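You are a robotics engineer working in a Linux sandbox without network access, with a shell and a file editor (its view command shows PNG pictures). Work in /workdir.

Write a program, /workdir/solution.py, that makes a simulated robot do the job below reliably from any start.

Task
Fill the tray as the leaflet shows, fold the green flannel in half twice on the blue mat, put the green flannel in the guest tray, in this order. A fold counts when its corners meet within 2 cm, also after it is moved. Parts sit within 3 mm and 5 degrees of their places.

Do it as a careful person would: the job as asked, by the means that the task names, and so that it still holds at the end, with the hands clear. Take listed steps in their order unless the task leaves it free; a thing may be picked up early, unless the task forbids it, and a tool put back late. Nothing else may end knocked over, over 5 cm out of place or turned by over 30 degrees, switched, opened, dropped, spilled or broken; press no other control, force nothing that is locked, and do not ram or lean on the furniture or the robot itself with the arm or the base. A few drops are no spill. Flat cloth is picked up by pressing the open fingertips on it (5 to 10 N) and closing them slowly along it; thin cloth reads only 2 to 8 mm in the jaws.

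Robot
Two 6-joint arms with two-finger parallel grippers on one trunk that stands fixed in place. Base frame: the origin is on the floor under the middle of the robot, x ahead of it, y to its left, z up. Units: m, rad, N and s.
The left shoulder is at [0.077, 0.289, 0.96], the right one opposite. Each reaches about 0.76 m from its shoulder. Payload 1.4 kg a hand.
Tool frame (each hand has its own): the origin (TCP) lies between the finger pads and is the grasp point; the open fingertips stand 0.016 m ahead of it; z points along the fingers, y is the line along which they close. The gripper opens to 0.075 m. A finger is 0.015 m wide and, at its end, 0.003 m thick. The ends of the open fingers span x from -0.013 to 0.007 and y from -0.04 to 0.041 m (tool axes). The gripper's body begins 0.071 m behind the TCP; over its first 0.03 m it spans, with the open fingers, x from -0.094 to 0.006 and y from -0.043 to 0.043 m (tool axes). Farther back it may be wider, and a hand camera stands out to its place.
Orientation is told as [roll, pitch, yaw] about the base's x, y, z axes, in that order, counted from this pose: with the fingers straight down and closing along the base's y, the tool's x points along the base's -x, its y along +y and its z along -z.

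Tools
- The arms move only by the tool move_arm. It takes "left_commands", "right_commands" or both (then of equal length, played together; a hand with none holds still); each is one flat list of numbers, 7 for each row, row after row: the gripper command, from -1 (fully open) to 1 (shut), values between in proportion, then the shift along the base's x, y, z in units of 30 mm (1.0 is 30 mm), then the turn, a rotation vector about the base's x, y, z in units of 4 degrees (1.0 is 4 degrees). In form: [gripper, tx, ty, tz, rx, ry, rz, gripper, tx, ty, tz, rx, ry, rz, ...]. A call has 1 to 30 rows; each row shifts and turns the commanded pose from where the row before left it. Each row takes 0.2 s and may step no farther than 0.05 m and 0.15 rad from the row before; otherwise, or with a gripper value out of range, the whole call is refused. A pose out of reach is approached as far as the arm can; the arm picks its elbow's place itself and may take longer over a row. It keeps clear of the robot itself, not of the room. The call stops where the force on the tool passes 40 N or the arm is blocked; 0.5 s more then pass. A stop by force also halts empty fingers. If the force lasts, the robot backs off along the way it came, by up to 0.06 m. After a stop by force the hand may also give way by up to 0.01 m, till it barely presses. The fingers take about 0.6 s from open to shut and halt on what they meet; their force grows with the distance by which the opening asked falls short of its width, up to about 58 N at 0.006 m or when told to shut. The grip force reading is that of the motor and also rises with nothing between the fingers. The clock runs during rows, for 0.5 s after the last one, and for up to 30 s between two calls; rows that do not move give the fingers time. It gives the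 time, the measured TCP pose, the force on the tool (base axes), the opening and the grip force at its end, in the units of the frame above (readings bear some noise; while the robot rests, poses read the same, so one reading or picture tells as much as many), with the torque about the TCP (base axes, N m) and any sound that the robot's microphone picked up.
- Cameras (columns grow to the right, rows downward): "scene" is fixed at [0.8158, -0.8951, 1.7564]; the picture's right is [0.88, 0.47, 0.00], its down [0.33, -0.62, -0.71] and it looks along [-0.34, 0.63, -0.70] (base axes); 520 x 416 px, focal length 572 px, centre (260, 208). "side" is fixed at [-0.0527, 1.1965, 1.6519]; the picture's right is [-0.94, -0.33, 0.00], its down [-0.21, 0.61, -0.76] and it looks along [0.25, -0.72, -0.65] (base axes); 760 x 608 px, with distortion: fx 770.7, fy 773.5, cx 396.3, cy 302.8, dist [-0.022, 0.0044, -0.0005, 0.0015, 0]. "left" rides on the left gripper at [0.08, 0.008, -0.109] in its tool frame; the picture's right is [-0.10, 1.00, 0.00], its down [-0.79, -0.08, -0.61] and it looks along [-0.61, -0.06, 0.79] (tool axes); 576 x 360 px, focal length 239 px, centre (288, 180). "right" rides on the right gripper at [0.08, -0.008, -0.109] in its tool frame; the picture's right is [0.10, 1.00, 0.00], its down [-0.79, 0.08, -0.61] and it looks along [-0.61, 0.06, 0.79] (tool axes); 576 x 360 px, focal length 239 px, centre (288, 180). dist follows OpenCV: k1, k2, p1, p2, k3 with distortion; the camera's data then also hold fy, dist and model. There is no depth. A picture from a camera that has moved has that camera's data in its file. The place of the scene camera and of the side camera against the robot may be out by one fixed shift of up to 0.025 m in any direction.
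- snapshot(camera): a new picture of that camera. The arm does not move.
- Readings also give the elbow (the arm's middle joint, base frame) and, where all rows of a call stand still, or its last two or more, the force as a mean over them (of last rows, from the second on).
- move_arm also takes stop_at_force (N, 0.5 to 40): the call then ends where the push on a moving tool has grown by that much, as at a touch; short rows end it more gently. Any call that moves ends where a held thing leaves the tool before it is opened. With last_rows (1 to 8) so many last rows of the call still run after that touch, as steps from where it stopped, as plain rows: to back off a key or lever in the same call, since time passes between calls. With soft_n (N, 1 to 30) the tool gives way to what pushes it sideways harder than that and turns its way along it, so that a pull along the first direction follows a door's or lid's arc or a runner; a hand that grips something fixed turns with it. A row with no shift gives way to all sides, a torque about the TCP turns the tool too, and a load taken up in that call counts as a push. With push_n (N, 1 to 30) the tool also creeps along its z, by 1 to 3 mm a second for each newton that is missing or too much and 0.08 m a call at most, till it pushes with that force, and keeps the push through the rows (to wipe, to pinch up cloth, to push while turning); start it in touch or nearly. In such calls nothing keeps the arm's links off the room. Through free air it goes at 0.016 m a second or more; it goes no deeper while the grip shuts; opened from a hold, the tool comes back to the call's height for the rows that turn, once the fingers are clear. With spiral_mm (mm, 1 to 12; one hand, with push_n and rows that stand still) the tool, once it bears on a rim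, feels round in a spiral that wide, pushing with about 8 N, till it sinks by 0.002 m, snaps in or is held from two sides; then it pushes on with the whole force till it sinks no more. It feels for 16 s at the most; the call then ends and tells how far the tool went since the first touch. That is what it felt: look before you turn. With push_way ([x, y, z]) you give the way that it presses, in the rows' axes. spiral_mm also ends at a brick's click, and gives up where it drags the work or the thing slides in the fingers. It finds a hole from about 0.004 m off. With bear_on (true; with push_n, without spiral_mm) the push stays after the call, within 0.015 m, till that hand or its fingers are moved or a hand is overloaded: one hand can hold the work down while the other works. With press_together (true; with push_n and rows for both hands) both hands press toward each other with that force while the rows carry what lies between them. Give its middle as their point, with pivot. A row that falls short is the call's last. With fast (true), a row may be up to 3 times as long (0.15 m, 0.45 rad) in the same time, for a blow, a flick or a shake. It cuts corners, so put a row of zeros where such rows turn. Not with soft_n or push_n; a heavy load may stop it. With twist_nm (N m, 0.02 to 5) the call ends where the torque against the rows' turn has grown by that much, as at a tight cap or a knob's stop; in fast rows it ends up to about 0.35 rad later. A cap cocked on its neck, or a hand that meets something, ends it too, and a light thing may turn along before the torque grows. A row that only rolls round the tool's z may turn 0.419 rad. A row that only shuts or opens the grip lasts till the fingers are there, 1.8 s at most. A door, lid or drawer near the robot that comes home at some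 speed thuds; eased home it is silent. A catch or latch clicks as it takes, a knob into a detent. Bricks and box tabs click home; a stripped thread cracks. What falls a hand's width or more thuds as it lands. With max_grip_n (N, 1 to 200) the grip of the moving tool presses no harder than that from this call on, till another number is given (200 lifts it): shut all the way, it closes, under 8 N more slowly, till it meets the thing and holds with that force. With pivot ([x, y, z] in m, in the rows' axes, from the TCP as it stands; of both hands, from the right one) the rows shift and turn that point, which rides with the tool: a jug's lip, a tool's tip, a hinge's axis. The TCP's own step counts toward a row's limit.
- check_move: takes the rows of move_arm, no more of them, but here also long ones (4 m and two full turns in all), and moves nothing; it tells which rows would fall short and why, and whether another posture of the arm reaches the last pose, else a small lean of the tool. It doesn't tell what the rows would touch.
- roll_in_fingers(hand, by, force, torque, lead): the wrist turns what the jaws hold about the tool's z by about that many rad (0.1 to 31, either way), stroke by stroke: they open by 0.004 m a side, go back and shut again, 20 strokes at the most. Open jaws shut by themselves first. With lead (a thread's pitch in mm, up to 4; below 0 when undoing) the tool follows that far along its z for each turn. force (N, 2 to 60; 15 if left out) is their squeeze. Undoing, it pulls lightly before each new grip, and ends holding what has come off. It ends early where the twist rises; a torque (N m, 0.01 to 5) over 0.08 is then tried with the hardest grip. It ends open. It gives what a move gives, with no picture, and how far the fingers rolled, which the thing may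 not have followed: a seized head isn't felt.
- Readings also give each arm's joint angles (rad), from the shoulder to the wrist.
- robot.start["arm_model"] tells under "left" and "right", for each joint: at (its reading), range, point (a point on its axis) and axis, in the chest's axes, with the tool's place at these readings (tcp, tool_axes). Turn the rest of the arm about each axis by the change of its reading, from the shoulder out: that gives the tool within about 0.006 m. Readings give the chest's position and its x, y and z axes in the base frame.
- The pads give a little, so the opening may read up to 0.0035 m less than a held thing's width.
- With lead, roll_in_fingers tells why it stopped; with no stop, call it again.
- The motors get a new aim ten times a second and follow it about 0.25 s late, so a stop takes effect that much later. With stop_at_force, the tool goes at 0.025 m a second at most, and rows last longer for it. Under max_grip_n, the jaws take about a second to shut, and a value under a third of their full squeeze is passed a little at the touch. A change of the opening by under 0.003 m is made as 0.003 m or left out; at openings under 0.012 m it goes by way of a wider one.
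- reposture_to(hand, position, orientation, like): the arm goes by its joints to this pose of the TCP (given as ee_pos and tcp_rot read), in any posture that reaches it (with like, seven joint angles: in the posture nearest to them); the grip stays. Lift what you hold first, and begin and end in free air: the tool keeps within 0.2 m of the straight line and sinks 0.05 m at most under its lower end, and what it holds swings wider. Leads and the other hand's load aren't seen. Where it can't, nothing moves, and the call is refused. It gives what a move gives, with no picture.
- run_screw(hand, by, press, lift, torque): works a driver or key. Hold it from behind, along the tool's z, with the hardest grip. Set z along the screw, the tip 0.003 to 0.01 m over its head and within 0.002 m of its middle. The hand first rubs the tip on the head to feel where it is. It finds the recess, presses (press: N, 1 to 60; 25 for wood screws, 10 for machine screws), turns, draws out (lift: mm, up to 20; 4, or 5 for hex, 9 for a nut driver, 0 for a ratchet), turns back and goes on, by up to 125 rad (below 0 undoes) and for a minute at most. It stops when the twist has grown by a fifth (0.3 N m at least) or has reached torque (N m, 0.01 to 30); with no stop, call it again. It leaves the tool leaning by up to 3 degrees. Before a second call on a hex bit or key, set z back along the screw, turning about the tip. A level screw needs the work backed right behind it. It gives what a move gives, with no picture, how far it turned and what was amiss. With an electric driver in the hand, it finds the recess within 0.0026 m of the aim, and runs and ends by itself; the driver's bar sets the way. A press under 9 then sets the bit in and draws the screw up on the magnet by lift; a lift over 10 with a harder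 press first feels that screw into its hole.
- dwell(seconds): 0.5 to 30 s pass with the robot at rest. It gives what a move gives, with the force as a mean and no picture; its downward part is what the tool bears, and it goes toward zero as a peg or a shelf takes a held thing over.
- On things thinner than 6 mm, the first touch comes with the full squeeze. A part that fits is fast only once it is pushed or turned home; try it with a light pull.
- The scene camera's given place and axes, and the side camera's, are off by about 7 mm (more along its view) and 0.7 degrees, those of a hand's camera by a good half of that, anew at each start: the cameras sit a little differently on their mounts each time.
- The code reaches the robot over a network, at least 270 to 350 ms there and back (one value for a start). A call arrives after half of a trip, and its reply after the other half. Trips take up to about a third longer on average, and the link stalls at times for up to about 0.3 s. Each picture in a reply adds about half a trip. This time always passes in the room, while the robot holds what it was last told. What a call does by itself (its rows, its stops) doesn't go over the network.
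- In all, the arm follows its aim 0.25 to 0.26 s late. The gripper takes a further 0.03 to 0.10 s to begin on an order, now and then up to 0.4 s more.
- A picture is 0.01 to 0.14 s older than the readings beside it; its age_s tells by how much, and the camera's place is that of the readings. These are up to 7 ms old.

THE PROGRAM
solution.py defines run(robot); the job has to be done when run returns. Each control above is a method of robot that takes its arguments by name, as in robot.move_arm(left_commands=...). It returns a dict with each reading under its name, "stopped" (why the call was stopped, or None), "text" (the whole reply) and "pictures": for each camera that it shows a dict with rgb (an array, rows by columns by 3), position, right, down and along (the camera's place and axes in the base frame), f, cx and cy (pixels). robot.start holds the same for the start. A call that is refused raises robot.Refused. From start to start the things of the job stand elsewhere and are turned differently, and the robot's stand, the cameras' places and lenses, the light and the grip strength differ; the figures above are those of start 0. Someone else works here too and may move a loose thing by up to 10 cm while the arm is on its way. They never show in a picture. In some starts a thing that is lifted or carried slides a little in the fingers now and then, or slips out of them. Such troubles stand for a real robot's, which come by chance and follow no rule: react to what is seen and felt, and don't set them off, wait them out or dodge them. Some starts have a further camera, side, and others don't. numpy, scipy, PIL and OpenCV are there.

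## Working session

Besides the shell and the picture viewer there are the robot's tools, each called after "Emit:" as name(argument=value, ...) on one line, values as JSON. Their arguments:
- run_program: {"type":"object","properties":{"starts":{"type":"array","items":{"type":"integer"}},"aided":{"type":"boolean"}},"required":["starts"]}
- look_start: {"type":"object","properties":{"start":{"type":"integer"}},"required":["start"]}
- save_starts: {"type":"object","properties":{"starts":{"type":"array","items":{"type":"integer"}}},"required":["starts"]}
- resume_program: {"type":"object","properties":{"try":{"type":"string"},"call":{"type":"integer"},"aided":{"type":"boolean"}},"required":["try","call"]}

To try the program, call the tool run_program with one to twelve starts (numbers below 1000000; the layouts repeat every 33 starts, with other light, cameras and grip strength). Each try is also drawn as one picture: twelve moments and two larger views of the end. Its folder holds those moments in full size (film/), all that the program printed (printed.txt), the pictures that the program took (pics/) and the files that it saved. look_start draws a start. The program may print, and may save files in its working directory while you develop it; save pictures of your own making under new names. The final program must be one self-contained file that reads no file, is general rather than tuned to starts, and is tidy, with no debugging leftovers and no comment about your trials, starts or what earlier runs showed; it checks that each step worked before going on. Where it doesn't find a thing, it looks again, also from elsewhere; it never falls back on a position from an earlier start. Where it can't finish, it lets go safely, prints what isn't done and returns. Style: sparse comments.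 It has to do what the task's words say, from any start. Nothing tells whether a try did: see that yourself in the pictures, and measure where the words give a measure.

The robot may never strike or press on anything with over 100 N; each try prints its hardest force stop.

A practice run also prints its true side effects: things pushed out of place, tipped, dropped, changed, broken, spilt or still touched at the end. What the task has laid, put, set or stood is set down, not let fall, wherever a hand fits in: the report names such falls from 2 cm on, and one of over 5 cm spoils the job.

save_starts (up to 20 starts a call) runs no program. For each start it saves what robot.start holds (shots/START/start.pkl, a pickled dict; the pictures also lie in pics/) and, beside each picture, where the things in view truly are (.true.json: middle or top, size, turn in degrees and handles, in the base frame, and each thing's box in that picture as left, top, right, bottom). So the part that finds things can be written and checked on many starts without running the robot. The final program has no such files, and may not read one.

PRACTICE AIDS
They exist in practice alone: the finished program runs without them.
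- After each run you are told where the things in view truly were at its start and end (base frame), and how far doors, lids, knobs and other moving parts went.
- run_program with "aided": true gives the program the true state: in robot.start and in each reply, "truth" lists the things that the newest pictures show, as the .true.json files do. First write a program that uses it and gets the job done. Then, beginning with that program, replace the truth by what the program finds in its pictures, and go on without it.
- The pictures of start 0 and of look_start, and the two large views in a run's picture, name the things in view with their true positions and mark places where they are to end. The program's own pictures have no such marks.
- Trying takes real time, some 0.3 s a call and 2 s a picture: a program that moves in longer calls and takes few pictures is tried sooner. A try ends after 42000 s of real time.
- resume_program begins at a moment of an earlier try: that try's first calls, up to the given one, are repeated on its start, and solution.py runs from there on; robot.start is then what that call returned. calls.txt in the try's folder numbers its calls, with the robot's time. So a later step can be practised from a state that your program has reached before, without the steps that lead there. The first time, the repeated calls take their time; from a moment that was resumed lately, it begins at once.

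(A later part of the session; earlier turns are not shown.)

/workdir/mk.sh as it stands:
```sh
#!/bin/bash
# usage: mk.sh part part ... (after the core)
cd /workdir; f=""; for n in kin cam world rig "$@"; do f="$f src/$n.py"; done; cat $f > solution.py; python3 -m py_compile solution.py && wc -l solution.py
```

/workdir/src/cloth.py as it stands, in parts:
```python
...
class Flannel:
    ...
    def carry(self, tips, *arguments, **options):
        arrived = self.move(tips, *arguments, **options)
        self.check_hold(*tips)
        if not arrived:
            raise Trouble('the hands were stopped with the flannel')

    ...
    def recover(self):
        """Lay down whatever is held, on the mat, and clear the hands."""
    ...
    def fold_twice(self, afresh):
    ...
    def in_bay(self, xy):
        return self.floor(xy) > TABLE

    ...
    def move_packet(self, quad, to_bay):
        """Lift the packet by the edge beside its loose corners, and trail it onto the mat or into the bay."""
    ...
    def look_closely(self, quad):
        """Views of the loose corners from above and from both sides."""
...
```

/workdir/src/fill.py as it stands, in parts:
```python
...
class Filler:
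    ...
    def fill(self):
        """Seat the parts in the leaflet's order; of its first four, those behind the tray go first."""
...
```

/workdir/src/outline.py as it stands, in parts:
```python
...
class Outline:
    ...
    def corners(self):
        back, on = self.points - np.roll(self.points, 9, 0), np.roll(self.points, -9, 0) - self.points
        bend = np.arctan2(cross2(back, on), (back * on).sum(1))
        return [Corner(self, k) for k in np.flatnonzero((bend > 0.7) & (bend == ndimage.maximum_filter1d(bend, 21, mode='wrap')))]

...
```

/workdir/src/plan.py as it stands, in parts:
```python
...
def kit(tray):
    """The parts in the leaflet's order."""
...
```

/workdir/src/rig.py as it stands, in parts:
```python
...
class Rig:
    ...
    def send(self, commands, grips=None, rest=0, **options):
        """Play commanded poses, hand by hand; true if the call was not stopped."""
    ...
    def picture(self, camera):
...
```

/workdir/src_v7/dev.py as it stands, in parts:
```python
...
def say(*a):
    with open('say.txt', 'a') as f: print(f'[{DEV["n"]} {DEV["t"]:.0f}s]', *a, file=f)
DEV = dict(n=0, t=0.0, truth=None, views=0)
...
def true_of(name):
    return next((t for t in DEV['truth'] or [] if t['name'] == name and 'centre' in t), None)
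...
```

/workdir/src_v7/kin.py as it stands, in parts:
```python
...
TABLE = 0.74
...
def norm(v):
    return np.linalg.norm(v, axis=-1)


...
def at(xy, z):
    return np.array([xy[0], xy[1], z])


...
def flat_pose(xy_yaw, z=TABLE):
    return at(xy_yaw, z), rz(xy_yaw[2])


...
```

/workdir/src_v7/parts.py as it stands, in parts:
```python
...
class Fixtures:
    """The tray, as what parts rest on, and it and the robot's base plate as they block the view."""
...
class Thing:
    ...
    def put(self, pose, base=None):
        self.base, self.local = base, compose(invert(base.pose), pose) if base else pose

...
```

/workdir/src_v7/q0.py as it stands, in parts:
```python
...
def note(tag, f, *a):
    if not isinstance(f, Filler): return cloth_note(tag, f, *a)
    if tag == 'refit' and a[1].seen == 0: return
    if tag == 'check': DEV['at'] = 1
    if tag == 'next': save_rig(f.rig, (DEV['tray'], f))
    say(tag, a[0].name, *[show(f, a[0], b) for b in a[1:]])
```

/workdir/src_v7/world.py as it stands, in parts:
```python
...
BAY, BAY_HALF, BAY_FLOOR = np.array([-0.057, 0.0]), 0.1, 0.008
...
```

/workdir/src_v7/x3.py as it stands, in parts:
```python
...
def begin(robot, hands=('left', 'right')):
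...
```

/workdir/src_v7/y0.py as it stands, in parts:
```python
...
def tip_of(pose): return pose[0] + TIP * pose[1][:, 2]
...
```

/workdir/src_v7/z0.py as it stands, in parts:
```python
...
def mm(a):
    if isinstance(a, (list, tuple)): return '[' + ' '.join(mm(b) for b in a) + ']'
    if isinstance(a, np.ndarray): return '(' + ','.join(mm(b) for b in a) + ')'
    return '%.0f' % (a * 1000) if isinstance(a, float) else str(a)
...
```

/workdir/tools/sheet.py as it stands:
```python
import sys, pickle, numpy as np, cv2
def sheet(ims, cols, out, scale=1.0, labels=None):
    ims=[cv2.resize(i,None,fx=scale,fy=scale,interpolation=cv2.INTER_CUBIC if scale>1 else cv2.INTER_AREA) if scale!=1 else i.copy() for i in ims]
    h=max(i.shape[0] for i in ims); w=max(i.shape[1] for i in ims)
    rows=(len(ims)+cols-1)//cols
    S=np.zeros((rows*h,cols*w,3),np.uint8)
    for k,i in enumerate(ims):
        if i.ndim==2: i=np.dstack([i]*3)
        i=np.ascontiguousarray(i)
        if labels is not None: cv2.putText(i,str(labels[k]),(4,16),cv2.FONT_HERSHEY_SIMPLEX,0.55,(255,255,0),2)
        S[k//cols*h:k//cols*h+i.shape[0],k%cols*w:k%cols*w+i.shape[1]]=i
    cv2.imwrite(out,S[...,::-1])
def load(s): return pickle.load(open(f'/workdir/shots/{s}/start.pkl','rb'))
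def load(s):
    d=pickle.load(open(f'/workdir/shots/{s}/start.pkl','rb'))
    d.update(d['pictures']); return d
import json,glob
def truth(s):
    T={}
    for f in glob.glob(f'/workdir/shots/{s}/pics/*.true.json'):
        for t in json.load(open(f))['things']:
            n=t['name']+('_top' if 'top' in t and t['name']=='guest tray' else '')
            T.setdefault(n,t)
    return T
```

```bash
cd /workdir; python - <<'E'
import sys; sys.path.insert(0,'tools')
import os; os.chdir('tools')
from sheet import truth
import numpy as np
print({s: np.round(truth(s)['blue mat']['top'][:2],4).tolist() for s in (7,11,27)})
E
cat > src/z12.py <<'E'

def rel(rig, ids):
    c = corners(rig)[ids]
    return mm(c[1:, :2] - c[0, :2]) + ' z' + mm(c[:, 2] - TABLE) + ' max ' + mm(norm(c[:, None, :2] - c[:, :2]).max())
def worst(rig):
    c = corners(rig)[:, :2]; return norm(c[:, None] - c).max()
def layer_ids():
    held = [a for a in DEV['log'] if a[0] == 'down'][-1]
    T, T2 = (norm(held[2] - tip_of(held[3][h][0])).argmin() for h in ('right', 'left'))
    return [(2 * T - T2) % 4, T, (2 * T2 - T) % 4, T2]
def tray_state(rig):
    t = true_of('guest tray')
    return t and mm(np.array(t['centre'])[:2] - DEV['tray'][:2]) + '%.1f' % t['yaw']
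def measure(f, tag, q):
    rig, ids = f.rig, layer_ids(); bay = f.in_bay(q.mean(0))
    centre = carry(flat_pose(rig.world.tray), at(BAY, 0))[:2] if bay else np.maximum(f.station + [0.1, 0.12], [0.4, 0])
    say('STATE', tag, rel(rig, ids), 'quad', mm(q - centre), 'tray', tray_state(rig))
    w = worst(rig)
    if w < 0.045:
        views = f.look_closely(q)
        say('peek', 'BAY' if bay else 'F2', *[v.n for v in views], 'ids', *ids)
    note('state', f, tag, q, ids)
    return w
def cloth_lab(rig, until):
    f = Flannel(rig); rng = np.random.default_rng(int(rig.world.tray[0] * 1e6)); fails = 0; f.deadline = until - 120
    say('station', f.station, f.mat_corner)
    def hop(q, to_bay):
        inside = f.in_bay(q.mean(0)); TUNE['z'] = float(rng.choice([0.038, 0.052]))
        q = f.move_packet(q, to_bay)
        return q, measure(f, 'HOP %s>%s %s' % ('mb'[inside], 'mb'[to_bay], mm(TUNE['z'])), q)
    while DEV['t'] < until - 250:
        try:
            q = f.fold_twice(fails % 3 == 2); fails = 0
            w = measure(f, 'F2', q)
            if 0.018 < w < 0.03 and DEV['t'] < until: q, w = hop(q, False)
            if w < 0.026 and DEV['t'] < until:
                q, w = hop(q, True)
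                if w < 0.03 and DEV['t'] < until: q, w = hop(q, True)
        except Exception as e:
            fails += 1
            note('TROUBLE', f, repr(e), [t.name for t in traceback.extract_tb(e.__traceback__)[1:6]])
            with contextlib.suppress(Trouble): f.recover()
def fake_fill(rig):
    tray = Fixtures(rig.world)
    for part in kit(tray):
        part.put(part.seat, tray); rig.things.append(part)
TUNE = {}
REAL = []
def run(robot):
    rig = begin(robot)
    if min(norm(np.array(REAL) - DEV['tray'][:2] - [0.025, 0.425])) < 0.001:
        filler = Filler(rig)
        try: filler.fill()
        except Exception as e:
            say('FILL FAILED', traceback.format_exc()); return
        say('FILLED', [p.name for p in filler.parts if not p.seated])
        rig.lowest, rig.heap = TABLE, 0.0
        rig.send({hand: [arm.aim] for hand, arm in rig.arms.items()}, max_grip_n=200)
    else: fake_fill(rig)
    cloth_lab(rig, 2000)
    rig.picture('scene')
E
```

```text
{7: [0.48, 0.425], 11: [0.38, 0.475], 27: [0.43, 0.525]}
```

```bash
cd /workdir; sed -i 's/^REAL = \[\]/REAL = [[0.48, 0.425], [0.38, 0.475], [0.43, 0.525]]/' src/z12.py; python - <<'E'
import sys; sys.path.insert(0,'/workdir/tools')
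import os; os.chdir('/workdir/tools')
from sheet import truth
import numpy as np
print({s: np.round(truth(s)['blue mat']['top'][:2],3).tolist() for s in range(33) if 'blue mat' in truth(s)})
E
./mk.sh setup parts plan fill outline cloth z0 q0 z12 dev; cd tools; timeout 550 python m3.py 0 1 4 5 7 2>&1 | cut -c1-200
```

```text
{0: [0.48, 0.425], 1: [0.53, 0.325], 2: [0.43, 0.375], 3: [0.48, 0.425], 4: [0.48, 0.325], 5: [0.53, 0.475], 6: [0.48, 0.375], 7: [0.48, 0.425], 8: [0.48, 0.475], 9: [0.43, 0.425], 10: [0.43, 0.425], 11: [0.38, 0.475], 12: [0.48, 0.325], 13: [0.53, 0.325], 14: [0.43, 0.425], 15: [0.38, 0.525], 16: [0.48, 0.375], 17: [0.48, 0.475], 18: [0.43, 0.325], 19: [0.48, 0.325], 20: [0.38, 0.475], 21: [0.48, 0.475], 22: [0.43, 0.425], 23: [0.48, 0.375], 24: [0.53, 0.375], 25: [0.48, 0.375], 26: [0.43, 0.375], 27: [0.43, 0.525], 28: [0.53, 0.375], 29: [0.48, 0.425], 30: [0.53, 0.375], 31: [0.48, 0.525], 32: [0.48, 0.475]}
2920 solution.py
(0.455, 0) [0.33  0.197] [0.27  0.145]
    peeks 0.11/0.20 0.89/0.17 0.74/0.20 0.59/0.20
    peeks 0.15/0.21 0.56/0.18 0.87/0.18 0.88/0.21
    peeks 0.15/0.21 0.56/0.18 0.87/0.18 0.88/0.21
(0.455, 0.1) [0.295 0.257] [0.27  0.245]
    peeks 0.11/0.20 0.89/0.20 0.73/0.20 0.58/0.20
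    peeks 0.15/0.21 0.55/0.18 0.85/0.18 0.87/0.18
    peeks 0.15/0.21 0.55/0.18 0.85/0.18 0.87/0.18
(0.355, -0.1) [0.295 0.15 ] [0.17  0.045]
    peeks 0.11/0.20 0.89/0.17 0.74/0.20 0.59/0.20
    peeks 0.15/0.21 0.43/0.25 0.57/0.25 0.71/0.25
    peeks 0.15/0.21 0.43/0.25 0.57/0.25 0.71/0.25
(0.505, -0.1) [0.38 0.15] [0.32  0.045]
    peeks 0.11/0.20 0.90/0.17 0.88/0.17 0.74/0.20
    peeks 0.18/0.21 0.84/0.18 0.86/0.18 0.89/0.18
    peeks 0.18/0.21 0.84/0.18 0.86/0.18 0.89/0.18
(0.355, 0.1) [0.295 0.257] [0.17  0.245]
    peeks 0.11/0.20 0.89/0.20 0.73/0.20 0.58/0.20
    peeks 0.15/0.21 0.43/0.25 0.71/0.25
    peeks 0.15/0.21 0.43/0.25 0.71/0.25
```

```bash
cd /workdir; cat net/train.py | cut -c1-200; cat net/a.log | tail -3; ps aux | grep train.py | head -2 | cut -c1-200; free -m; cat tools/d1.py | cut -c1-200
```

```text
from model import *
import time, argparse
cv2.setNumThreads(1)
ap = argparse.ArgumentParser()
for k, v in dict(name='a', steps=20000, cfg='16,32,48,1,2,1', real=0., runs='045,046,047', init='', lr=.01, hold='', batch=32, teach='').items(): ap.add_argument('--' + k, type=type(v), default=v)
A = ap.parse_args(); rng = np.random.default_rng()
R = reals(A.runs.split(',')); held = lambda o: A.hold == 'all' or (A.hold and o['start'] % 3 == int(A.hold))
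train, test = [o for o in R if not held(o)], [o for o in R if held(o)] or R[::3]
train += [o for o in train if len(o['C']) == 4]
def degrade(im, strong):
    im = im.astype(F); s = rng.uniform(.25, 1.25) if strong else rng.uniform(-.8, .8)
    if s > .3: im = cv2.GaussianBlur(im, (0, 0), s)
    if rng.random() < .5: im = im + F(rng.uniform(0, 1.0 if strong else .5)) * (im - cv2.GaussianBlur(im, (0, 0), rng.uniform(.7, 1.5)))
    if strong:
        g = im[..., 1:2]; im = g + cv2.GaussianBlur(im - g, (0, 0), rng.uniform(.3, 1.3))
    a, b = rng.integers(0, 400, 2); im = im + NOISE[rng.integers(2), a:a + SIZE, b:b + SIZE] * F(rng.uniform(0, 4 if strong else 2))
    im = np.clip(im * np.exp(rng.standard_normal(3) * .03 + rng.standard_normal() * .1).astype(F), 0, 255)
    return 170 * (im / 170) ** F(np.exp(rng.standard_normal() * .13))
NOISE = rng.standard_normal((2, 512, 512, 3)).astype(F) * .6 + rng.standard_normal((2, 512, 512, 1)).astype(F) * .8; NOISE[1] = cv2.GaussianBlur(NOISE[1], (0, 0), .7) * 2
def holes(mask, p):
    if rng.random() < .3 * p:
        t = np.array([rng.uniform(0, 96), rng.uniform(-5, 42)]); a = -np.pi / 2 + rng.uniform(-.8, .8)
        cv2.fillConvexPoly(mask, np.int32([t + [-2, 0], t + [2, 0], t + 120 * np.array([np.cos(a + .3), np.sin(a + .3)]), t + 120 * np.array([np.cos(a - .3), np.sin(a - .3)])]), 0)
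    if rng.random() < .25 * p:
        a = rng.uniform(-.5, np.pi + .5); n = np.array([np.cos(a), np.sin(a)]); t = 48 + n * rng.uniform(25, 55); e = np.array([-n[1], n[0]]) * 200
        cv2.fillConvexPoly(mask, np.int32([t + e, t - e, t - e + 200 * n, t + e + 200 * n]), 0)
    return mask
def real_sample(o, aug):
    j = rng.standard_normal(2) * rng.choice([.005, .01]) * aug; inward = rz(rng.standard_normal() * .15 * aug)[:2, :2] @ o['inward']
    P = at(np.median(o['C'], 0)[:2] + .008 * inward + j, o['floor'] + .014)
    im, mask, tilt, Rm, f = real_crop(o, P, inward, np.exp(rng.standard_normal() * .05 * aug)); uv = pixels(labels(o), o['pose'][0], Rm, f)
    return (features(degrade(im, 0), holes(mask, .5), tilt + rng.standard_normal() * .04) if aug else features(im, mask, tilt)), uv
def synth():
    while True:
        for p in rng.permutation(glob.glob('syn_*.npz')):
            try: D = np.load(p); im, uv, tilt = D['im'], D['uv'], D['tilt']
            except Exception: continue
            for i in rng.permutation(len(im)): yield features(degrade(im[i], 1), holes(np.ones((SIZE, SIZE), np.uint8), 1), tilt[i]), uv[i]
S = synth(); CELL = np.arange(48) * 2 + .5
def targets(uv):
    ok = np.isfinite(uv[..., 0]); u = np.clip(np.nan_to_num(uv), 0, 95)
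    gx, gy = (np.exp(-.5 * ((CELL - u[..., k, None]) / 1.15) ** 2) for k in (0, 1))
    return (gy[..., :, None] * gx[..., None, :] / (gx.sum(-1) * gy.sum(-1))[..., None, None] * ok[..., None, None]).astype(F), ok
def evaluate(net):
    E = []; NL = []
    for a in range(0, len(test), 8):
        x, uv = map(np.array, zip(*[real_sample(o, 0) for o in test[a:a + 8]])); lp = logsoft(net(x)); T, ok = targets(uv); p = np.exp(lp)
        e = norm(np.stack([p.sum(2) @ CELL, p.sum(3) @ CELL], -1) - uv); four = ok.all(1); E.append(e[four]); NL.append(-(T * lp).sum((2, 3))[four])
    return 'real nll %s med %s' % (np.vstack(NL).mean(0).round(2), np.median(np.vstack(E), 0).round(1))
net = loadnet(A.init) if A.init else Net(*map(int, A.cfg.split(','))); print('params', sum(c.W.size for c in net.all))
for c in net.all: c.m = np.zeros_like(c.W); c.v = np.zeros_like(c.W); c.mb = np.zeros_like(c.b); c.vb = np.zeros_like(c.b)
def ortho_(G):
    X = G.T / (np.linalg.norm(G) + 1e-9) if G.shape[0] > G.shape[1] else G / (np.linalg.norm(G) + 1e-9)
    for _ in range(5): M = X @ X.T; X = 3.4445 * X + (-4.775 * M + 2.0315 * M @ M) @ X
    return X.T if G.shape[0] > G.shape[1] else X
t0 = time.time(); run = []
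for step in range(1, A.steps + 1):
    for c in net.all: c.gW = np.zeros_like(c.W); c.gb = np.zeros_like(c.b)
    for _ in range(A.batch // 4):
        B = []
        for _ in range(4):
            x, uv = real_sample(train[rng.integers(len(train))], 1) if rng.random() < A.real else next(S)
            if rng.random() < .5: x, uv = x[:, ::-1], np.c_[95 - uv[:, 0], uv[:, 1]]
            B.append((x, uv))
        x, uv = map(np.array, zip(*B)); lp = logsoft(net(x)); T, ok = targets(uv); run.append(np.where(ok, -(T * lp).sum((2, 3)), np.nan))
        net.back(np.ascontiguousarray(((np.exp(lp) * ok[..., None, None] - T) / F(A.batch)).transpose(0, 2, 3, 1), F))
    lr = A.lr * min(1, step / 100) * min(1, 1.4 * (1 - step / A.steps) + .01)
    for c in net.all:
        c.mb = .9 * c.mb + .1 * c.gb; c.vb = .99 * c.vb + .01 * c.gb ** 2; c.b -= F(lr * .2) * c.mb / (np.sqrt(c.vb / (1 - .99 ** step)) + 1e-8)
        c.m = F(.93) * c.m + c.gW
        if c is net.head:
            c.v = .99 * c.v + .01 * c.gW ** 2; c.W -= F(lr * .2 * .07) * c.m / (np.sqrt(c.v / (1 - .99 ** step)) + 1e-8)
        else:
            G = (c.gW + F(.93) * c.m).reshape(-1, c.W.shape[2]); c.W *= F(1 - lr * .015); c.W -= (F(lr * max(1, G.shape[1] / G.shape[0]) ** .5) * ortho_(G)).reshape(c.W.shape)
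    if step % max(A.steps // 30, 50) == 0 or step == A.steps:
        print(step, '%.0fs' % (time.time() - t0), np.nanmean(np.vstack(run), 0).round(2), evaluate(net), flush=True); run = []; net.save(A.name + '.pkl')
1500 195s [3.56 3.92 3.49 2.91] real nll [3.04 4.56 3.4  2.69] med [2.3 4.9 5.2 1.3]
3000 392s [3.11 3.45 2.92 2.38] real nll [3.1  4.66 3.19 2.69] med [2.4 5.5 2.4 1.2]
4500 587s [3.07 3.4  2.84 2.33] real nll [3.03 4.64 3.16 2.64] med [1.7 6.3 2.5 1.1]
agent    22765  0.0  0.0   4324  2688 ?        S    08:52   0:00 grep train.py
               total        used        free      shared  buff/cache   available
Mem:            3984         932        2057          13        1261        3052
Swap:              0           0           0
# collect real peeks -> ../net/real_RUN.pkl (rgb, camera, true corners in layer order)
from c1 import *
import re, os
for run in sys.argv[1].split(','):
    out=[]
    for d in sorted(glob.glob(f'/workdir/runs/{run}_start*')):
        s=int(d.split('start')[1]); want={}
        for g,l in enumerate(re.findall(r'peek (\w+) (.*?) ids ([\d ]+)',open(d+'/say.txt').read())):
            for n in l[1].split():
                if n!='None': want[int(n)]=(l[0],[int(i) for i in l[2].split()],g)
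        if not want: continue
        for v in views(d.split('/')[-1],want):
            tag,ids,g=want[v.n]
            if not any(t['name']=='green flannel' for t in v.truth): continue
            C=tcorners(v,s%33 if s>39 else s)
            out.append(dict(run=run,start=s,n=v.n,tag=tag,group=f'{run}:{s}:{g}',ids=ids,all=C,C=C[ids],png=v.png,pose=v.pose,focal=v.focal,centre=v.centre,camera=v.camera,free=cv2.imencode('.png',v.f
    pickle.dump(out,open(f'../net/real_{run}.pkl','wb')); print(run,len(out),len({o['group'] for o in out}),[sum(o['tag']==t for o in out) for t in ('F1','F2','BAY')])
```

```bash
cd /workdir/tools; python d1.py 048; cd ../net; head -1 a.log; OMP_NUM_THREADS=1 OPENBLAS_NUM_THREADS=1 nohup nice python train.py --name s --cfg 12,24,32,1,2,1 --steps 60000 --hold all > s.log 2>&1 &
sleep 20; cd /workdir; cat net/s.log; free -m
```

```text
048 76 20 [0, 59, 17]
params 139264
               total        used        free      shared  buff/cache   available
Mem:            3984        1465         678          13        2109        2519
Swap:              0           0           0
```

Emit:
run_program(starts=[73,77,93,100,101,104,107,108,111,114,115,130], aided=true)

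```text
start 73: the program ran to its end; ended at 2033 s after 888 calls; force stops 0; side effects: none; picture: runs/049_start73/film.png
truly, at the start (base frame, m): green mini bottle middle [0.667, -0.256, 0.781], turned -39.0 degrees; orange mini bottle middle [0.58, -0.226, 0.781], turned 162.0 degrees; pink mini bottle middle [0.5, -0.282, 0.781], turned -25.0 degrees; mini toothpaste middle [0.609, -0.151, 0.782], turned -127.0 degrees; teal dish middle [0.317, -0.202, 0.749], turned -65.0 degrees; lilac soap middle [0.429, -0.175, 0.751], turned -160.0 degrees; china pot middle [0.425, -0.293, 0.762], turned 87.0 degrees; red votive candle middle [0.537, -0.146, 0.754], turned 8.0 degrees; bamboo lid middle [0.326, -0.327, 0.753], turned 17.0 degrees; green flannel middle [0.475, 0.352, 0.765], its own corners [[0.537, 0.399, 0.766], [0.483, 0.331, 0.743], [0.54, 0.358, 0.756], [0.369, 0.447, 0.743]], 23% lying open; blue mat top [0.48, 0.425, 0.74], turned 90.0 degrees; guest tray top [0.398, 0.0, 0.748], turned -90.0 degrees; guest tray middle [0.455, 0.0, 0.754], turned -90.0 degrees
truly, at the end (base frame, m): green mini bottle middle [0.593, 0.077, 0.789], turned -40.0 degrees; orange mini bottle middle [0.595, 0.025, 0.789], turned -169.0 degrees; pink mini bottle middle [0.595, -0.026, 0.789], turned 19.0 degrees; mini toothpaste middle [0.594, -0.077, 0.794], turned -91.0 degrees; teal dish middle [0.537, 0.047, 0.769], turned -90.0 degrees; lilac soap middle [0.536, 0.049, 0.776], turned -89.0 degrees; china pot middle [0.536, -0.055, 0.776], turned 100.0 degrees; bamboo lid middle [0.536, -0.055, 0.806], turned 46.0 degrees; green flannel middle [0.39, 0.29, 0.753], its own corners [[0.312, 0.223, 0.766], [0.322, 0.215, 0.749],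 [0.312, 0.218, 0.744], [0.309, 0.23, 0.772]], 26% lying open; blue mat top [0.48, 0.425, 0.74], turned 90.0 degrees; guest tray top [0.398, 0.0, 0.748], turned -90.0 degrees; folded pink t-shirt middle [0.446, 0.811, 0.79], turned -90.0 degrees; folded cream t-shirt middle [0.449, 0.804, 0.77], turned -89.0 degrees; folded blue t-shirt middle [0.453, 0.808, 0.75], turned -91.0 degrees

start 77: the program ran to its end; ended at 1759 s after 821 calls; force stops 0; side effects: none; picture: runs/049_start77/film.png
truly, at the start (base frame, m): green mini bottle middle [0.42, -0.285, 0.781], turned 129.0 degrees; orange mini bottle middle [0.567, -0.222, 0.781], turned -17.0 degrees; pink mini bottle middle [0.47, -0.154, 0.781], turned -4.0 degrees; mini toothpaste middle [0.38, -0.102, 0.782], turned 74.0 degrees; teal dish middle [0.308, -0.155, 0.749], turned 106.0 degrees; lilac soap middle [0.532, -0.117, 0.751], turned 91.0 degrees; china pot middle [0.349, -0.264, 0.762], turned -33.0 degrees; red votive candle middle [0.391, -0.173, 0.754], turned -133.0 degrees; bamboo lid middle [0.22, -0.177, 0.753], turned 40.0 degrees; green flannel middle [0.429, 0.385, 0.767], its own corners [[0.505, 0.47, 0.767], [0.441, 0.364, 0.743], [0.496, 0.391, 0.758], [0.328, 0.479, 0.743]], 22% lying open; blue mat top [0.38, 0.475, 0.74], turned 90.0 degrees; guest tray top [0.298, 0.05, 0.748], turned -90.0 degrees; guest tray middle [0.355, 0.05, 0.754], turned -90.0 degrees
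truly, at the end (base frame, m): green mini bottle middle [0.495, 0.129, 0.789], turned 174.0 degrees; orange mini bottle middle [0.495, 0.077, 0.789], turned 13.0 degrees; pink mini bottle middle [0.494, 0.025, 0.789], turned 41.0 degrees; mini toothpaste middle [0.495, -0.029, 0.794], turned 95.0 degrees; teal dish middle [0.436, 0.098, 0.769], turned -91.0 degrees; lilac soap middle [0.435, 0.099, 0.776], turned 89.0 degrees; china pot middle [0.436, -0.006, 0.776], turned -33.0 degrees; red votive candle middle [0.437, -0.006, 0.773], turned -113.0 degrees; bamboo lid middle [0.437, -0.005, 0.806], turned 70.0 degrees; green flannel middle [0.405, 0.326, 0.756], its own corners [[0.343, 0.254, 0.782], [0.345, 0.246, 0.744], [0.381, 0.248, 0.749], [0.329, 0.25, 0.775]], 25% lying open; blue mat top [0.38, 0.475, 0.74], turned 90.0 degrees; guest tray top [0.298, 0.05, 0.748], turned -90.0 degrees; guest tray middle [0.355, 0.05, 0.754], turned -90.0 degrees

start 93: the program ran to its end; ended at 1992 s after 910 calls; force stops 0; side effects: none; picture: runs/049_start93/film.png
truly, at the start (base frame, m): green mini bottle middle [0.369, -0.141, 0.781], turned -86.0 degrees; orange mini bottle middle [0.456, -0.22, 0.781], turned -81.0 degrees; pink mini bottle middle [0.615, -0.047, 0.781], turned -59.0 degrees; mini toothpaste middle [0.502, -0.093, 0.782], turned 25.0 degrees; teal dish middle [0.268, -0.084, 0.749], turned -86.0 degrees; lilac soap middle [0.364, -0.084, 0.751], turned 11.0 degrees; china pot middle [0.363, -0.213, 0.762], turned -14.0 degrees; red votive candle middle [0.519, -0.161, 0.754], turned 90.0 degrees; bamboo lid middle [0.247, -0.189, 0.753], turned 98.0 degrees; green flannel middle [0.411, 0.392, 0.765],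 its own corners [[0.489, 0.431, 0.749], [0.426, 0.362, 0.744], [0.474, 0.364, 0.762], [0.29, 0.483, 0.744]], 22% lying open; blue mat top [0.43, 0.525, 0.74], turned 90.0 degrees; guest tray top [0.348, 0.1, 0.748], turned -90.0 degrees; guest tray middle [0.405, 0.1, 0.754], turned -90.0 degrees
truly, at the end (base frame, m): green mini bottle middle [0.545, 0.178, 0.789], turned -40.0 degrees; orange mini bottle middle [0.545, 0.127, 0.789], turned -51.0 degrees; pink mini bottle middle [0.544, 0.075, 0.789], turned -59.0 degrees; mini toothpaste middle [0.545, 0.022, 0.794], turned 91.0 degrees; teal dish middle [0.488, 0.15, 0.769], turned -90.0 degrees; lilac soap middle [0.486, 0.149, 0.776], turned 90.0 degrees; china pot middle [0.485, 0.044, 0.776], turned -14.0 degrees; red votive candle middle [0.486, 0.043, 0.773], turned 135.0 degrees; bamboo lid middle [0.485, 0.043, 0.806], turned 143.0 degrees; green flannel middle [0.346, 0.092, 0.76], its own corners [[0.276, 0.161, 0.771], [0.262, 0.16, 0.756], [0.278, 0.17, 0.757], [0.273, 0.168, 0.752]], 26% lying open; blue mat top [0.43, 0.525, 0.74], turned 90.0 degrees; guest tray top [0.348, 0.1, 0.748], turned -90.0 degrees; guest tray middle [0.405, 0.1, 0.754], turned -90.0 degrees

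start 100: the program ran to its end; ended at 1899 s after 720 calls; force stops 0; side effects: none; picture: runs/049_start100/film.png
truly, at the start (base frame, m): green mini bottle middle [0.536, -0.273, 0.781], turned -89.0 degrees; orange mini bottle middle [0.63, -0.428, 0.781], turned -82.0 degrees; pink mini bottle middle [0.675, -0.314, 0.781], turned 114.0 degrees; mini toothpaste middle [0.674, -0.256, 0.782], turned -103.0 degrees; teal dish middle [0.369, -0.289, 0.749], turned 71.0 degrees; lilac soap middle [0.467, -0.291, 0.751], turned -112.0 degrees; china pot middle [0.523, -0.386, 0.762], turned 83.0 degrees; red votive candle middle [0.706, -0.375, 0.754], turned -124.0 degrees; bamboo lid middle [0.424, -0.379, 0.753], turned 77.0 degrees; green flannel middle [0.526, 0.249, 0.764], its own corners [[0.609, 0.267, 0.748], [0.528, 0.223, 0.743], [0.589, 0.216, 0.75], [0.437, 0.372, 0.743]], 21% lying open; blue mat top [0.53, 0.325, 0.74], turned 90.0 degrees; guest tray top [0.448, -0.1, 0.748], turned -90.0 degrees; guest tray middle [0.505, -0.1, 0.754], turned -90.0 degrees
truly, at the end (base frame, m): green mini bottle middle [0.536, -0.273, 0.781], turned -89.0 degrees; orange mini bottle middle [0.63, -0.428, 0.781], turned -82.0 degrees; pink mini bottle middle [0.675, -0.314, 0.781], turned 114.0 degrees; mini toothpaste middle [0.674, -0.256, 0.782], turned -103.0 degrees; teal dish middle [0.369, -0.289, 0.749], turned 71.0 degrees; lilac soap middle [0.467, -0.291, 0.751], turned -112.0 degrees; china pot middle [0.523, -0.386, 0.762], turned 83.0 degrees; red votive candle middle [0.706, -0.375, 0.754], turned -124.0 degrees; bamboo lid middle [0.424, -0.379, 0.753], turned 77.0 degrees; green flannel middle [0.511, 0.299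, 0.748], its own corners [[0.361, 0.447, 0.743], [0.657, 0.424, 0.772], [0.488, 0.199, 0.748], [0.404, 0.132, 0.743]], 73% lying open; blue mat top [0.53, 0.325, 0.74], turned 90.0 degrees; guest tray top [0.448, -0.1, 0.748], turned -90.0 degrees; yellow t-shirt middle [0.833, 0.485, 0.764], its own corners (two of the hem, then the upper outer ends) [[0.807, 0.437, 0.742], [0.776, 0.503, 0.742], [0.802, 0.532, 0.741], [0.89, 0.406, 0.746]], the middle of its top edge [0.829, 0.535, 0.75], 26% lying open; folded cream t-shirt middle [0.499, 0.704, 0.77], turned -89.0 degrees; folded pink t-shirt middle [0.496, 0.711, 0.79], turned -90.0 degrees; folded blue t-shirt middle [0.503, 0.708, 0.75], turned -91.0 degrees

start 101: the program ran to its end; ended at 1924 s after 722 calls; force stops 0; side effects: none; picture: runs/049_start101/film.png
truly, at the start (base frame, m): green mini bottle middle [0.484, -0.312, 0.781], turned 25.0 degrees; orange mini bottle middle [0.557, -0.269, 0.781], turned 180.0 degrees; pink mini bottle middle [0.586, -0.36, 0.781], turned -149.0 degrees; mini toothpaste middle [0.378, -0.36, 0.782], turned -60.0 degrees; teal dish middle [0.289, -0.229, 0.749], turned -91.0 degrees; lilac soap middle [0.36, -0.208, 0.751], turned -96.0 degrees; china pot middle [0.312, -0.322, 0.762], turned 76.0 degrees; red votive candle middle [0.61, -0.131, 0.754], turned -76.0 degrees; bamboo lid middle [0.473, -0.238, 0.753], turned 68.0 degrees; green flannel middle [0.465, 0.23, 0.764], its own corners [[0.541, 0.268, 0.754], [0.481, 0.2, 0.744], [0.532, 0.205, 0.761], [0.343, 0.319, 0.743]], 23% lying open; blue mat top [0.43, 0.375, 0.74], turned 90.0 degrees; guest tray top [0.348, -0.05, 0.748], turned -90.0 degrees; guest tray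 middle [0.405, -0.05, 0.754], turned -90.0 degrees
truly, at the end (base frame, m): green mini bottle middle [0.484, -0.312, 0.781], turned 25.0 degrees; orange mini bottle middle [0.557, -0.269, 0.781], turned 180.0 degrees; pink mini bottle middle [0.586, -0.36, 0.781], turned -149.0 degrees; mini toothpaste middle [0.378, -0.36, 0.782], turned -60.0 degrees; teal dish middle [0.289, -0.229, 0.749], turned -91.0 degrees; lilac soap middle [0.36, -0.208, 0.751], turned -96.0 degrees; china pot middle [0.312, -0.322, 0.762], turned 76.0 degrees; red votive candle middle [0.61, -0.131, 0.754], turned -76.0 degrees; bamboo lid middle [0.473, -0.238, 0.753], turned 68.0 degrees; green flannel middle [0.429, 0.303, 0.743], its own corners [[0.543, 0.131, 0.761], [0.599, 0.408, 0.764], [0.301, 0.487, 0.743], [0.257, 0.172, 0.743]], 97% lying open; blue mat top [0.43, 0.375, 0.74], turned 90.0 degrees; guest tray top [0.348, -0.05, 0.748], turned -90.0 degrees; folded pink t-shirt middle [0.396, 0.761, 0.79], turned -90.0 degrees; folded cream t-shirt middle [0.399, 0.754, 0.77], turned -89.0 degrees; folded blue t-shirt middle [0.403, 0.758, 0.75], turned -91.0 degrees

start 104: the program ran to its end; ended at 1937 s after 721 calls; force stops 0; side effects: none; picture: runs/049_start104/film.png
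truly, at the start (base frame, m): green mini bottle middle [0.535, -0.168, 0.781], turned -31.0 degrees; orange mini bottle middle [0.682, -0.115, 0.781], turned -180.0 degrees; pink mini bottle middle [0.537, -0.244, 0.781], turned 114.0 degrees; mini toothpaste middle [0.612, -0.108, 0.782], turned 159.0 degrees; teal dish middle [0.383, -0.124, 0.749], turned 84.0 degrees; lilac soap middle [0.465, -0.142, 0.751], turned -88.0 degrees; china pot middle [0.461, -0.227, 0.762], turned -163.0 degrees; red votive candle middle [0.656, -0.213, 0.754], turned -156.0 degrees; bamboo lid middle [0.349, -0.223, 0.753], turned 81.0 degrees; green flannel middle [0.526, 0.393, 0.766], its own corners [[0.599, 0.494, 0.743], [0.539, 0.367, 0.743], [0.591, 0.388, 0.763], [0.417, 0.483, 0.743]], 26% lying open; blue mat top [0.53, 0.475, 0.74], turned 90.0 degrees; guest tray top [0.448, 0.05, 0.748], turned -90.0 degrees; guest tray middle [0.505, 0.05, 0.754], turned -90.0 degrees
truly, at the end (base frame, m): green mini bottle middle [0.535, -0.168, 0.781], turned -31.0 degrees; orange mini bottle middle [0.682, -0.115, 0.781], turned -180.0 degrees; pink mini bottle middle [0.537, -0.244, 0.781], turned 114.0 degrees; mini toothpaste middle [0.612, -0.108, 0.782], turned 159.0 degrees; teal dish middle [0.383, -0.124, 0.749], turned 84.0 degrees; lilac soap middle [0.465, -0.142, 0.751], turned -88.0 degrees; china pot middle [0.461, -0.227, 0.762], turned -163.0 degrees; red votive candle middle [0.656, -0.213, 0.754], turned -156.0 degrees; bamboo lid middle [0.349, -0.223, 0.753], turned 81.0 degrees; green flannel middle [0.453, 0.373, 0.75], its own corners [[0.555, 0.482, 0.758], [0.335, 0.533, 0.745], [0.379, 0.227, 0.744], [0.438, 0.275, 0.749]], 57% lying open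; blue mat top [0.53, 0.475, 0.74], turned 90.0 degrees; guest tray top [0.448, 0.05, 0.748], turned -90.0 degrees; folded pink t-shirt middle [0.495, 0.861, 0.79], turned -90.0 degrees; folded cream t-shirt middle [0.499, 0.854, 0.77], turned -89.0 degrees; folded blue t-shirt middle [0.502, 0.858, 0.75], turned -91.0 degrees

start 107: the program ran to its end; ended at 1886 s after 710 calls; force stops 0; side effects: none; picture: runs/049_start107/film.png
truly, at the start (base frame, m): green mini bottle middle [0.576, -0.099, 0.781], turned 129.0 degrees; orange mini bottle middle [0.567, -0.234, 0.781], turned 175.0 degrees; pink mini bottle middle [0.504, -0.212, 0.781], turned -125.0 degrees; mini toothpaste middle [0.449, -0.225, 0.782], turned 65.0 degrees; teal dish middle [0.34, -0.16, 0.749], turned -84.0 degrees; lilac soap middle [0.415, -0.109, 0.751], turned -78.0 degrees; china pot middle [0.495, -0.107, 0.762], turned 149.0 degrees; red votive candle middle [0.587, -0.168, 0.754], turned -28.0 degrees; bamboo lid middle [0.38, -0.256, 0.753], turned 78.0 degrees; green flannel middle [0.451, 0.326, 0.764], its own corners [[0.553, 0.374, 0.744], [0.45, 0.294, 0.743], [0.499, 0.268, 0.744], [0.374, 0.459, 0.743]], 24% lying open; blue mat top [0.48, 0.475, 0.74], turned 90.0 degrees; guest tray top [0.398, 0.05, 0.748], turned -90.0 degrees; guest tray middle [0.455, 0.05, 0.754], turned -90.0 degrees
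truly, at the end (base frame, m): green mini bottle middle [0.576, -0.099, 0.781], turned 129.0 degrees; orange mini bottle middle [0.567, -0.234, 0.781], turned 175.0 degrees; pink mini bottle middle [0.504, -0.212, 0.781], turned -125.0 degrees; mini toothpaste middle [0.449, -0.225, 0.782], turned 65.0 degrees; teal dish middle [0.34, -0.16, 0.749], turned -84.0 degrees; lilac soap middle [0.415, -0.109, 0.751], turned -78.0 degrees; china pot middle [0.495, -0.107, 0.762], turned 149.0 degrees; red votive candle middle [0.587, -0.168, 0.754], turned -28.0 degrees; bamboo lid middle [0.38, -0.256, 0.753], turned 78.0 degrees; green flannel middle [0.396, 0.037, 0.762], its own corners [[0.328, 0.116, 0.751], [0.325, 0.107, 0.777], [0.322, 0.114, 0.769], [0.314, 0.109, 0.754]], 26% lying open; blue mat top [0.48, 0.475, 0.74], turned 90.0 degrees; guest tray top [0.398, 0.05, 0.748], turned -90.0 degrees; guest tray middle [0.455, 0.05, 0.754], turned -90.0 degrees

start 108: the program ran to its end; ended at 1752 s after 745 calls; force stops 0; side effects: none; picture: runs/049_start108/film.png
truly, at the start (base frame, m): green mini bottle middle [0.587, -0.152, 0.781], turned 86.0 degrees; orange mini bottle middle [0.507, -0.269, 0.781], turned -39.0 degrees; pink mini bottle middle [0.686, -0.29, 0.781], turned 153.0 degrees; mini toothpaste middle [0.521, -0.18, 0.782], turned -87.0 degrees; teal dish middle [0.597, -0.236, 0.749], turned 178.0 degrees; lilac soap middle [0.39, -0.162, 0.751], turned -15.0 degrees; china pot middle [0.37, -0.289, 0.762], turned -177.0 degrees; red votive candle middle [0.446, -0.256, 0.754], turned 76.0 degrees; bamboo lid middle [0.301, -0.207, 0.753], turned -108.0 degrees; green flannel middle [0.425, 0.26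, 0.763], its own corners [[0.536, 0.303, 0.745], [0.425, 0.225, 0.743], [0.467, 0.199, 0.762], [0.366, 0.398, 0.743]], 24% lying open; blue mat top [0.43, 0.425, 0.74], turned 90.0 degrees; guest tray top [0.348, 0.0, 0.748], turned -90.0 degrees; guest tray middle [0.405, 0.0, 0.754], turned -90.0 degrees
truly, at the end (base frame, m): green mini bottle middle [0.587, -0.152, 0.781], turned 86.0 degrees; orange mini bottle middle [0.507, -0.269, 0.781], turned -39.0 degrees; pink mini bottle middle [0.686, -0.29, 0.781], turned 153.0 degrees; mini toothpaste middle [0.521, -0.18, 0.782], turned -87.0 degrees; teal dish middle [0.597, -0.236, 0.749], turned 178.0 degrees; lilac soap middle [0.39, -0.162, 0.751], turned -15.0 degrees; china pot middle [0.37, -0.289, 0.762], turned -177.0 degrees; red votive candle middle [0.446, -0.256, 0.754], turned 76.0 degrees; bamboo lid middle [0.301, -0.207, 0.753], turned -108.0 degrees; green flannel middle [0.384, 0.367, 0.747], its own corners [[0.298, 0.217, 0.745], [0.289, 0.217, 0.748], [0.319, 0.522, 0.747], [0.329, 0.526, 0.743]], 50% lying open; blue mat top [0.43, 0.425, 0.74], turned 90.0 degrees; guest tray top [0.348, 0.0, 0.748], turned -90.0 degrees; folded cream t-shirt middle [0.399, 0.804, 0.77], turned -89.0 degrees; folded pink t-shirt middle [0.396, 0.811, 0.79], turned -90.0 degrees; folded blue t-shirt middle [0.403, 0.808, 0.75], turned -91.0 degrees; yellow t-shirt middle [0.733, 0.585, 0.764], its own corners (two of the hem, then the upper outer ends) [[0.707, 0.537, 0.742], [0.676, 0.603, 0.742], [0.702, 0.632, 0.741], [0.79, 0.506, 0.746]], the middle of its top edge [0.729, 0.635, 0.75], 26% lying open

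start 111: the program ran to its end; ended at 2035 s after 777 calls; force stops 0; side effects: none; picture: runs/049_start111/film.png
truly, at the start (base frame, m): green mini bottle middle [0.662, -0.234, 0.781], turned 101.0 degrees; orange mini bottle middle [0.652, -0.401, 0.781], turned 58.0 degrees; pink mini bottle middle [0.419, -0.261, 0.781], turned -14.0 degrees; mini toothpaste middle [0.638, -0.32, 0.782], turned -108.0 degrees; teal dish middle [0.34, -0.301, 0.749], turned -118.0 degrees; lilac soap middle [0.525, -0.303, 0.751], turned 129.0 degrees; china pot middle [0.424, -0.345, 0.762], turned -96.0 degrees; red votive candle middle [0.583, -0.392, 0.754], turned 95.0 degrees; bamboo lid middle [0.342, -0.4, 0.753], turned -4.0 degrees; green flannel middle [0.451, 0.213, 0.764], its own corners [[0.535, 0.236, 0.745], [0.454, 0.188, 0.743], [0.514, 0.18, 0.757], [0.36, 0.333, 0.743]], 21% lying open; blue mat top [0.48, 0.325, 0.74], turned 90.0 degrees; guest tray top [0.398, -0.1, 0.748], turned -90.0 degrees; guest tray middle [0.455, -0.1, 0.754], turned -90.0 degrees
truly, at the end (base frame, m): green mini bottle middle [0.662, -0.234, 0.781], turned 101.0 degrees; orange mini bottle middle [0.652, -0.401, 0.781], turned 58.0 degrees; pink mini bottle middle [0.419, -0.261, 0.781], turned -14.0 degrees; mini toothpaste middle [0.638, -0.32, 0.782], turned -108.0 degrees; teal dish middle [0.34, -0.301, 0.749], turned -118.0 degrees; lilac soap middle [0.525, -0.303, 0.751], turned 129.0 degrees; china pot middle [0.424, -0.345, 0.762], turned -96.0 degrees; red votive candle middle [0.583, -0.392, 0.754], turned 95.0 degrees; bamboo lid middle [0.342, -0.4, 0.753], turned -4.0 degrees; green flannel middle [0.418, 0.23, 0.756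], its own corners [[0.356, 0.179, 0.79], [0.36, 0.145, 0.748], [0.358, 0.153, 0.743], [0.365, 0.174, 0.799]], 24% lying open; blue mat top [0.48, 0.325, 0.74], turned 90.0 degrees; guest tray top [0.398, -0.1, 0.748], turned -90.0 degrees; folded pink t-shirt middle [0.446, 0.711, 0.79], turned -90.0 degrees; folded cream t-shirt middle [0.449, 0.704, 0.77], turned -89.0 degrees; folded blue t-shirt middle [0.453, 0.708, 0.75], turned -91.0 degrees

start 114: the program ran to its end; ended at 2006 s after 751 calls; force stops 0; side effects: none; picture: runs/049_start114/film.png
truly, at the start (base frame, m): green mini bottle middle [0.448, -0.092, 0.781], turned -130.0 degrees; orange mini bottle middle [0.381, -0.175, 0.781], turned -68.0 degrees; pink mini bottle middle [0.194, -0.051, 0.781], turned -68.0 degrees; mini toothpaste middle [0.523, -0.159, 0.782], turned -101.0 degrees; teal dish middle [0.32, -0.084, 0.749], turned 1.0 degrees; lilac soap middle [0.201, -0.198, 0.751], turned -156.0 degrees; china pot middle [0.305, -0.204, 0.762], turned 17.0 degrees; red votive candle middle [0.515, -0.053, 0.754], turned -26.0 degrees; bamboo lid middle [0.22, -0.13, 0.753], turned 7.0 degrees; green flannel middle [0.456, 0.425, 0.765], its own corners [[0.562, 0.461, 0.744], [0.457, 0.39, 0.744], [0.496, 0.349, 0.746], [0.377, 0.564, 0.745]], 24% lying open; blue mat top [0.38, 0.525, 0.74], turned 90.0 degrees; guest tray top [0.298, 0.1, 0.748], turned -90.0 degrees; guest tray middle [0.355, 0.1, 0.754], turned -90.0 degrees
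truly, at the end (base frame, m): green mini bottle middle [0.448, -0.092, 0.781], turned -130.0 degrees; orange mini bottle middle [0.381, -0.175, 0.781], turned -68.0 degrees; pink mini bottle middle [0.194, -0.051, 0.781], turned -68.0 degrees; mini toothpaste middle [0.523, -0.159, 0.782], turned -101.0 degrees; teal dish middle [0.32, -0.084, 0.749], turned 1.0 degrees; lilac soap middle [0.201, -0.198, 0.751], turned -156.0 degrees; china pot middle [0.305, -0.204, 0.762], turned 17.0 degrees; red votive candle middle [0.515, -0.053, 0.754], turned -26.0 degrees; bamboo lid middle [0.22, -0.13, 0.753], turned 7.0 degrees; green flannel middle [0.385, 0.347, 0.753], its own corners [[0.312, 0.27, 0.776], [0.312, 0.283, 0.783], [0.311, 0.281, 0.743], [0.315, 0.279, 0.748]], 26% lying open; blue mat top [0.38, 0.525, 0.74], turned 90.0 degrees; guest tray top [0.298, 0.1, 0.748], turned -90.0 degrees; folded pink t-shirt middle [0.345, 0.911, 0.79], turned -90.0 degrees; folded cream t-shirt middle [0.349, 0.904, 0.77], turned -89.0 degrees; folded blue t-shirt middle [0.352, 0.908, 0.75], turned -91.0 degrees

start 115: the program ran to its end; ended at 1773 s after 642 calls; force stops 0; side effects: none; picture: runs/049_start115/film.png
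truly, at the start (base frame, m): green mini bottle middle [0.665, -0.198, 0.781], turned -11.0 degrees; orange mini bottle middle [0.459, -0.217, 0.781], turned -73.0 degrees; pink mini bottle middle [0.529, -0.358, 0.781], turned 8.0 degrees; mini toothpaste middle [0.636, -0.28, 0.782], turned 115.0 degrees; teal dish middle [0.329, -0.25, 0.749], turned 60.0 degrees; lilac soap middle [0.573, -0.291, 0.751], turned -118.0 degrees; china pot middle [0.426, -0.31, 0.762], turned -31.0 degrees; red votive candle middle [0.527, -0.209, 0.754], turned 121.0 degrees; bamboo lid middle [0.304, -0.346, 0.753], turned 65.0 degrees; green flannel middle [0.431, 0.221, 0.765], its own corners [[0.492, 0.326, 0.744], [0.439, 0.199, 0.743], [0.502, 0.232, 0.753], [0.319, 0.308, 0.743]], 24% lying open; blue mat top [0.48, 0.375, 0.74], turned 90.0 degrees; guest tray top [0.398, -0.05, 0.748], turned -90.0 degrees; guest tray middle [0.455, -0.05, 0.754], turned -90.0 degrees
truly, at the end (base frame, m): green mini bottle middle [0.665, -0.198, 0.781], turned -11.0 degrees; orange mini bottle middle [0.459, -0.217, 0.781], turned -73.0 degrees; pink mini bottle middle [0.529, -0.358, 0.781], turned 8.0 degrees; mini toothpaste middle [0.636, -0.28, 0.782], turned 115.0 degrees; teal dish middle [0.329, -0.25, 0.749], turned 60.0 degrees; lilac soap middle [0.573, -0.291, 0.751], turned -118.0 degrees; china pot middle [0.426, -0.31, 0.762], turned -31.0 degrees; red votive candle middle [0.527, -0.209, 0.754], turned 121.0 degrees; bamboo lid middle [0.304, -0.346, 0.753], turned 65.0 degrees; green flannel middle [0.533, 0.386, 0.756], its own corners [[0.433, 0.263, 0.769], [0.564, 0.296, 0.745], [0.601, 0.465, 0.748], [0.542, 0.512, 0.758]], 31% lying open; blue mat top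 [0.48, 0.375, 0.74], turned 90.0 degrees; guest tray top [0.398, -0.05, 0.748], turned -90.0 degrees; yellow t-shirt middle [0.783, 0.535, 0.764], its own corners (two of the hem, then the upper outer ends) [[0.757, 0.487, 0.742], [0.726, 0.553, 0.742], [0.752, 0.582, 0.741], [0.84, 0.456, 0.746]], the middle of its top edge [0.779, 0.585, 0.75], 26% lying open; folded cream t-shirt middle [0.449, 0.754, 0.77], turned -89.0 degrees; folded pink t-shirt middle [0.446, 0.761, 0.79], turned -90.0 degrees; folded blue t-shirt middle [0.453, 0.758, 0.75], turned -91.0 degrees

start 130: the program ran to its end; ended at 1901 s after 668 calls; force stops 0; side effects: none; picture: runs/049_start130/film.png
truly, at the start (base frame, m): green mini bottle middle [0.588, -0.173, 0.781], turned -10.0 degrees; orange mini bottle middle [0.545, -0.077, 0.781], turned 97.0 degrees; pink mini bottle middle [0.664, -0.101, 0.781], turned 84.0 degrees; mini toothpaste middle [0.676, 0.07, 0.782], turned 18.0 degrees; teal dish middle [0.339, -0.072, 0.749], turned -15.0 degrees; lilac soap middle [0.489, -0.175, 0.751], turned 145.0 degrees; china pot middle [0.479, -0.091, 0.762], turned -15.0 degrees; red votive candle middle [0.599, -0.119, 0.754], turned -83.0 degrees; bamboo lid middle [0.319, -0.154, 0.753], turned -102.0 degrees; green flannel middle [0.427, 0.426, 0.763], its own corners [[0.511, 0.504, 0.744], [0.443, 0.394, 0.743], [0.493, 0.394, 0.751], [0.313, 0.527, 0.743]], 24% lying open; blue mat top [0.48, 0.525, 0.74], turned 90.0 degrees; guest tray top [0.398, 0.1, 0.748], turned -90.0 degrees; guest tray middle [0.455, 0.1, 0.754], turned -90.0 degrees
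truly, at the end (base frame, m): green mini bottle middle [0.588, -0.173, 0.781], turned -10.0 degrees; orange mini bottle middle [0.545, -0.077, 0.781], turned 97.0 degrees; pink mini bottle middle [0.664, -0.101, 0.781], turned 84.0 degrees; mini toothpaste middle [0.676, 0.07, 0.782], turned 18.0 degrees; teal dish middle [0.339, -0.072, 0.749], turned -15.0 degrees; lilac soap middle [0.489, -0.175, 0.751], turned 145.0 degrees; china pot middle [0.479, -0.091, 0.762], turned -15.0 degrees; red votive candle middle [0.599, -0.119, 0.754], turned -83.0 degrees; bamboo lid middle [0.319, -0.154, 0.753], turned -102.0 degrees; green flannel middle [0.501, 0.471, 0.753], its own corners [[0.533, 0.564, 0.743], [0.391, 0.415, 0.743], [0.434, 0.309, 0.743], [0.584, 0.526, 0.743]], 37% lying open; blue mat top [0.48, 0.525, 0.74], turned 90.0 degrees; guest tray top [0.406, 0.103, 0.748], turned -92.0 degrees; yellow t-shirt middle [0.782, 0.685, 0.764], its own corners (two of the hem, then the upper outer ends) [[0.756, 0.637, 0.742], [0.725, 0.703, 0.742], [0.751, 0.733, 0.741], [0.839, 0.606, 0.746]], the middle of its top edge [0.778, 0.736, 0.75], 26% lying open; folded cream t-shirt middle [0.449, 0.904, 0.77], turned -89.0 degrees; folded pink t-shirt middle [0.445, 0.911, 0.79], turned -90.0 degrees; folded blue t-shirt middle [0.452, 0.908, 0.75], turned -91.0 degrees
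```

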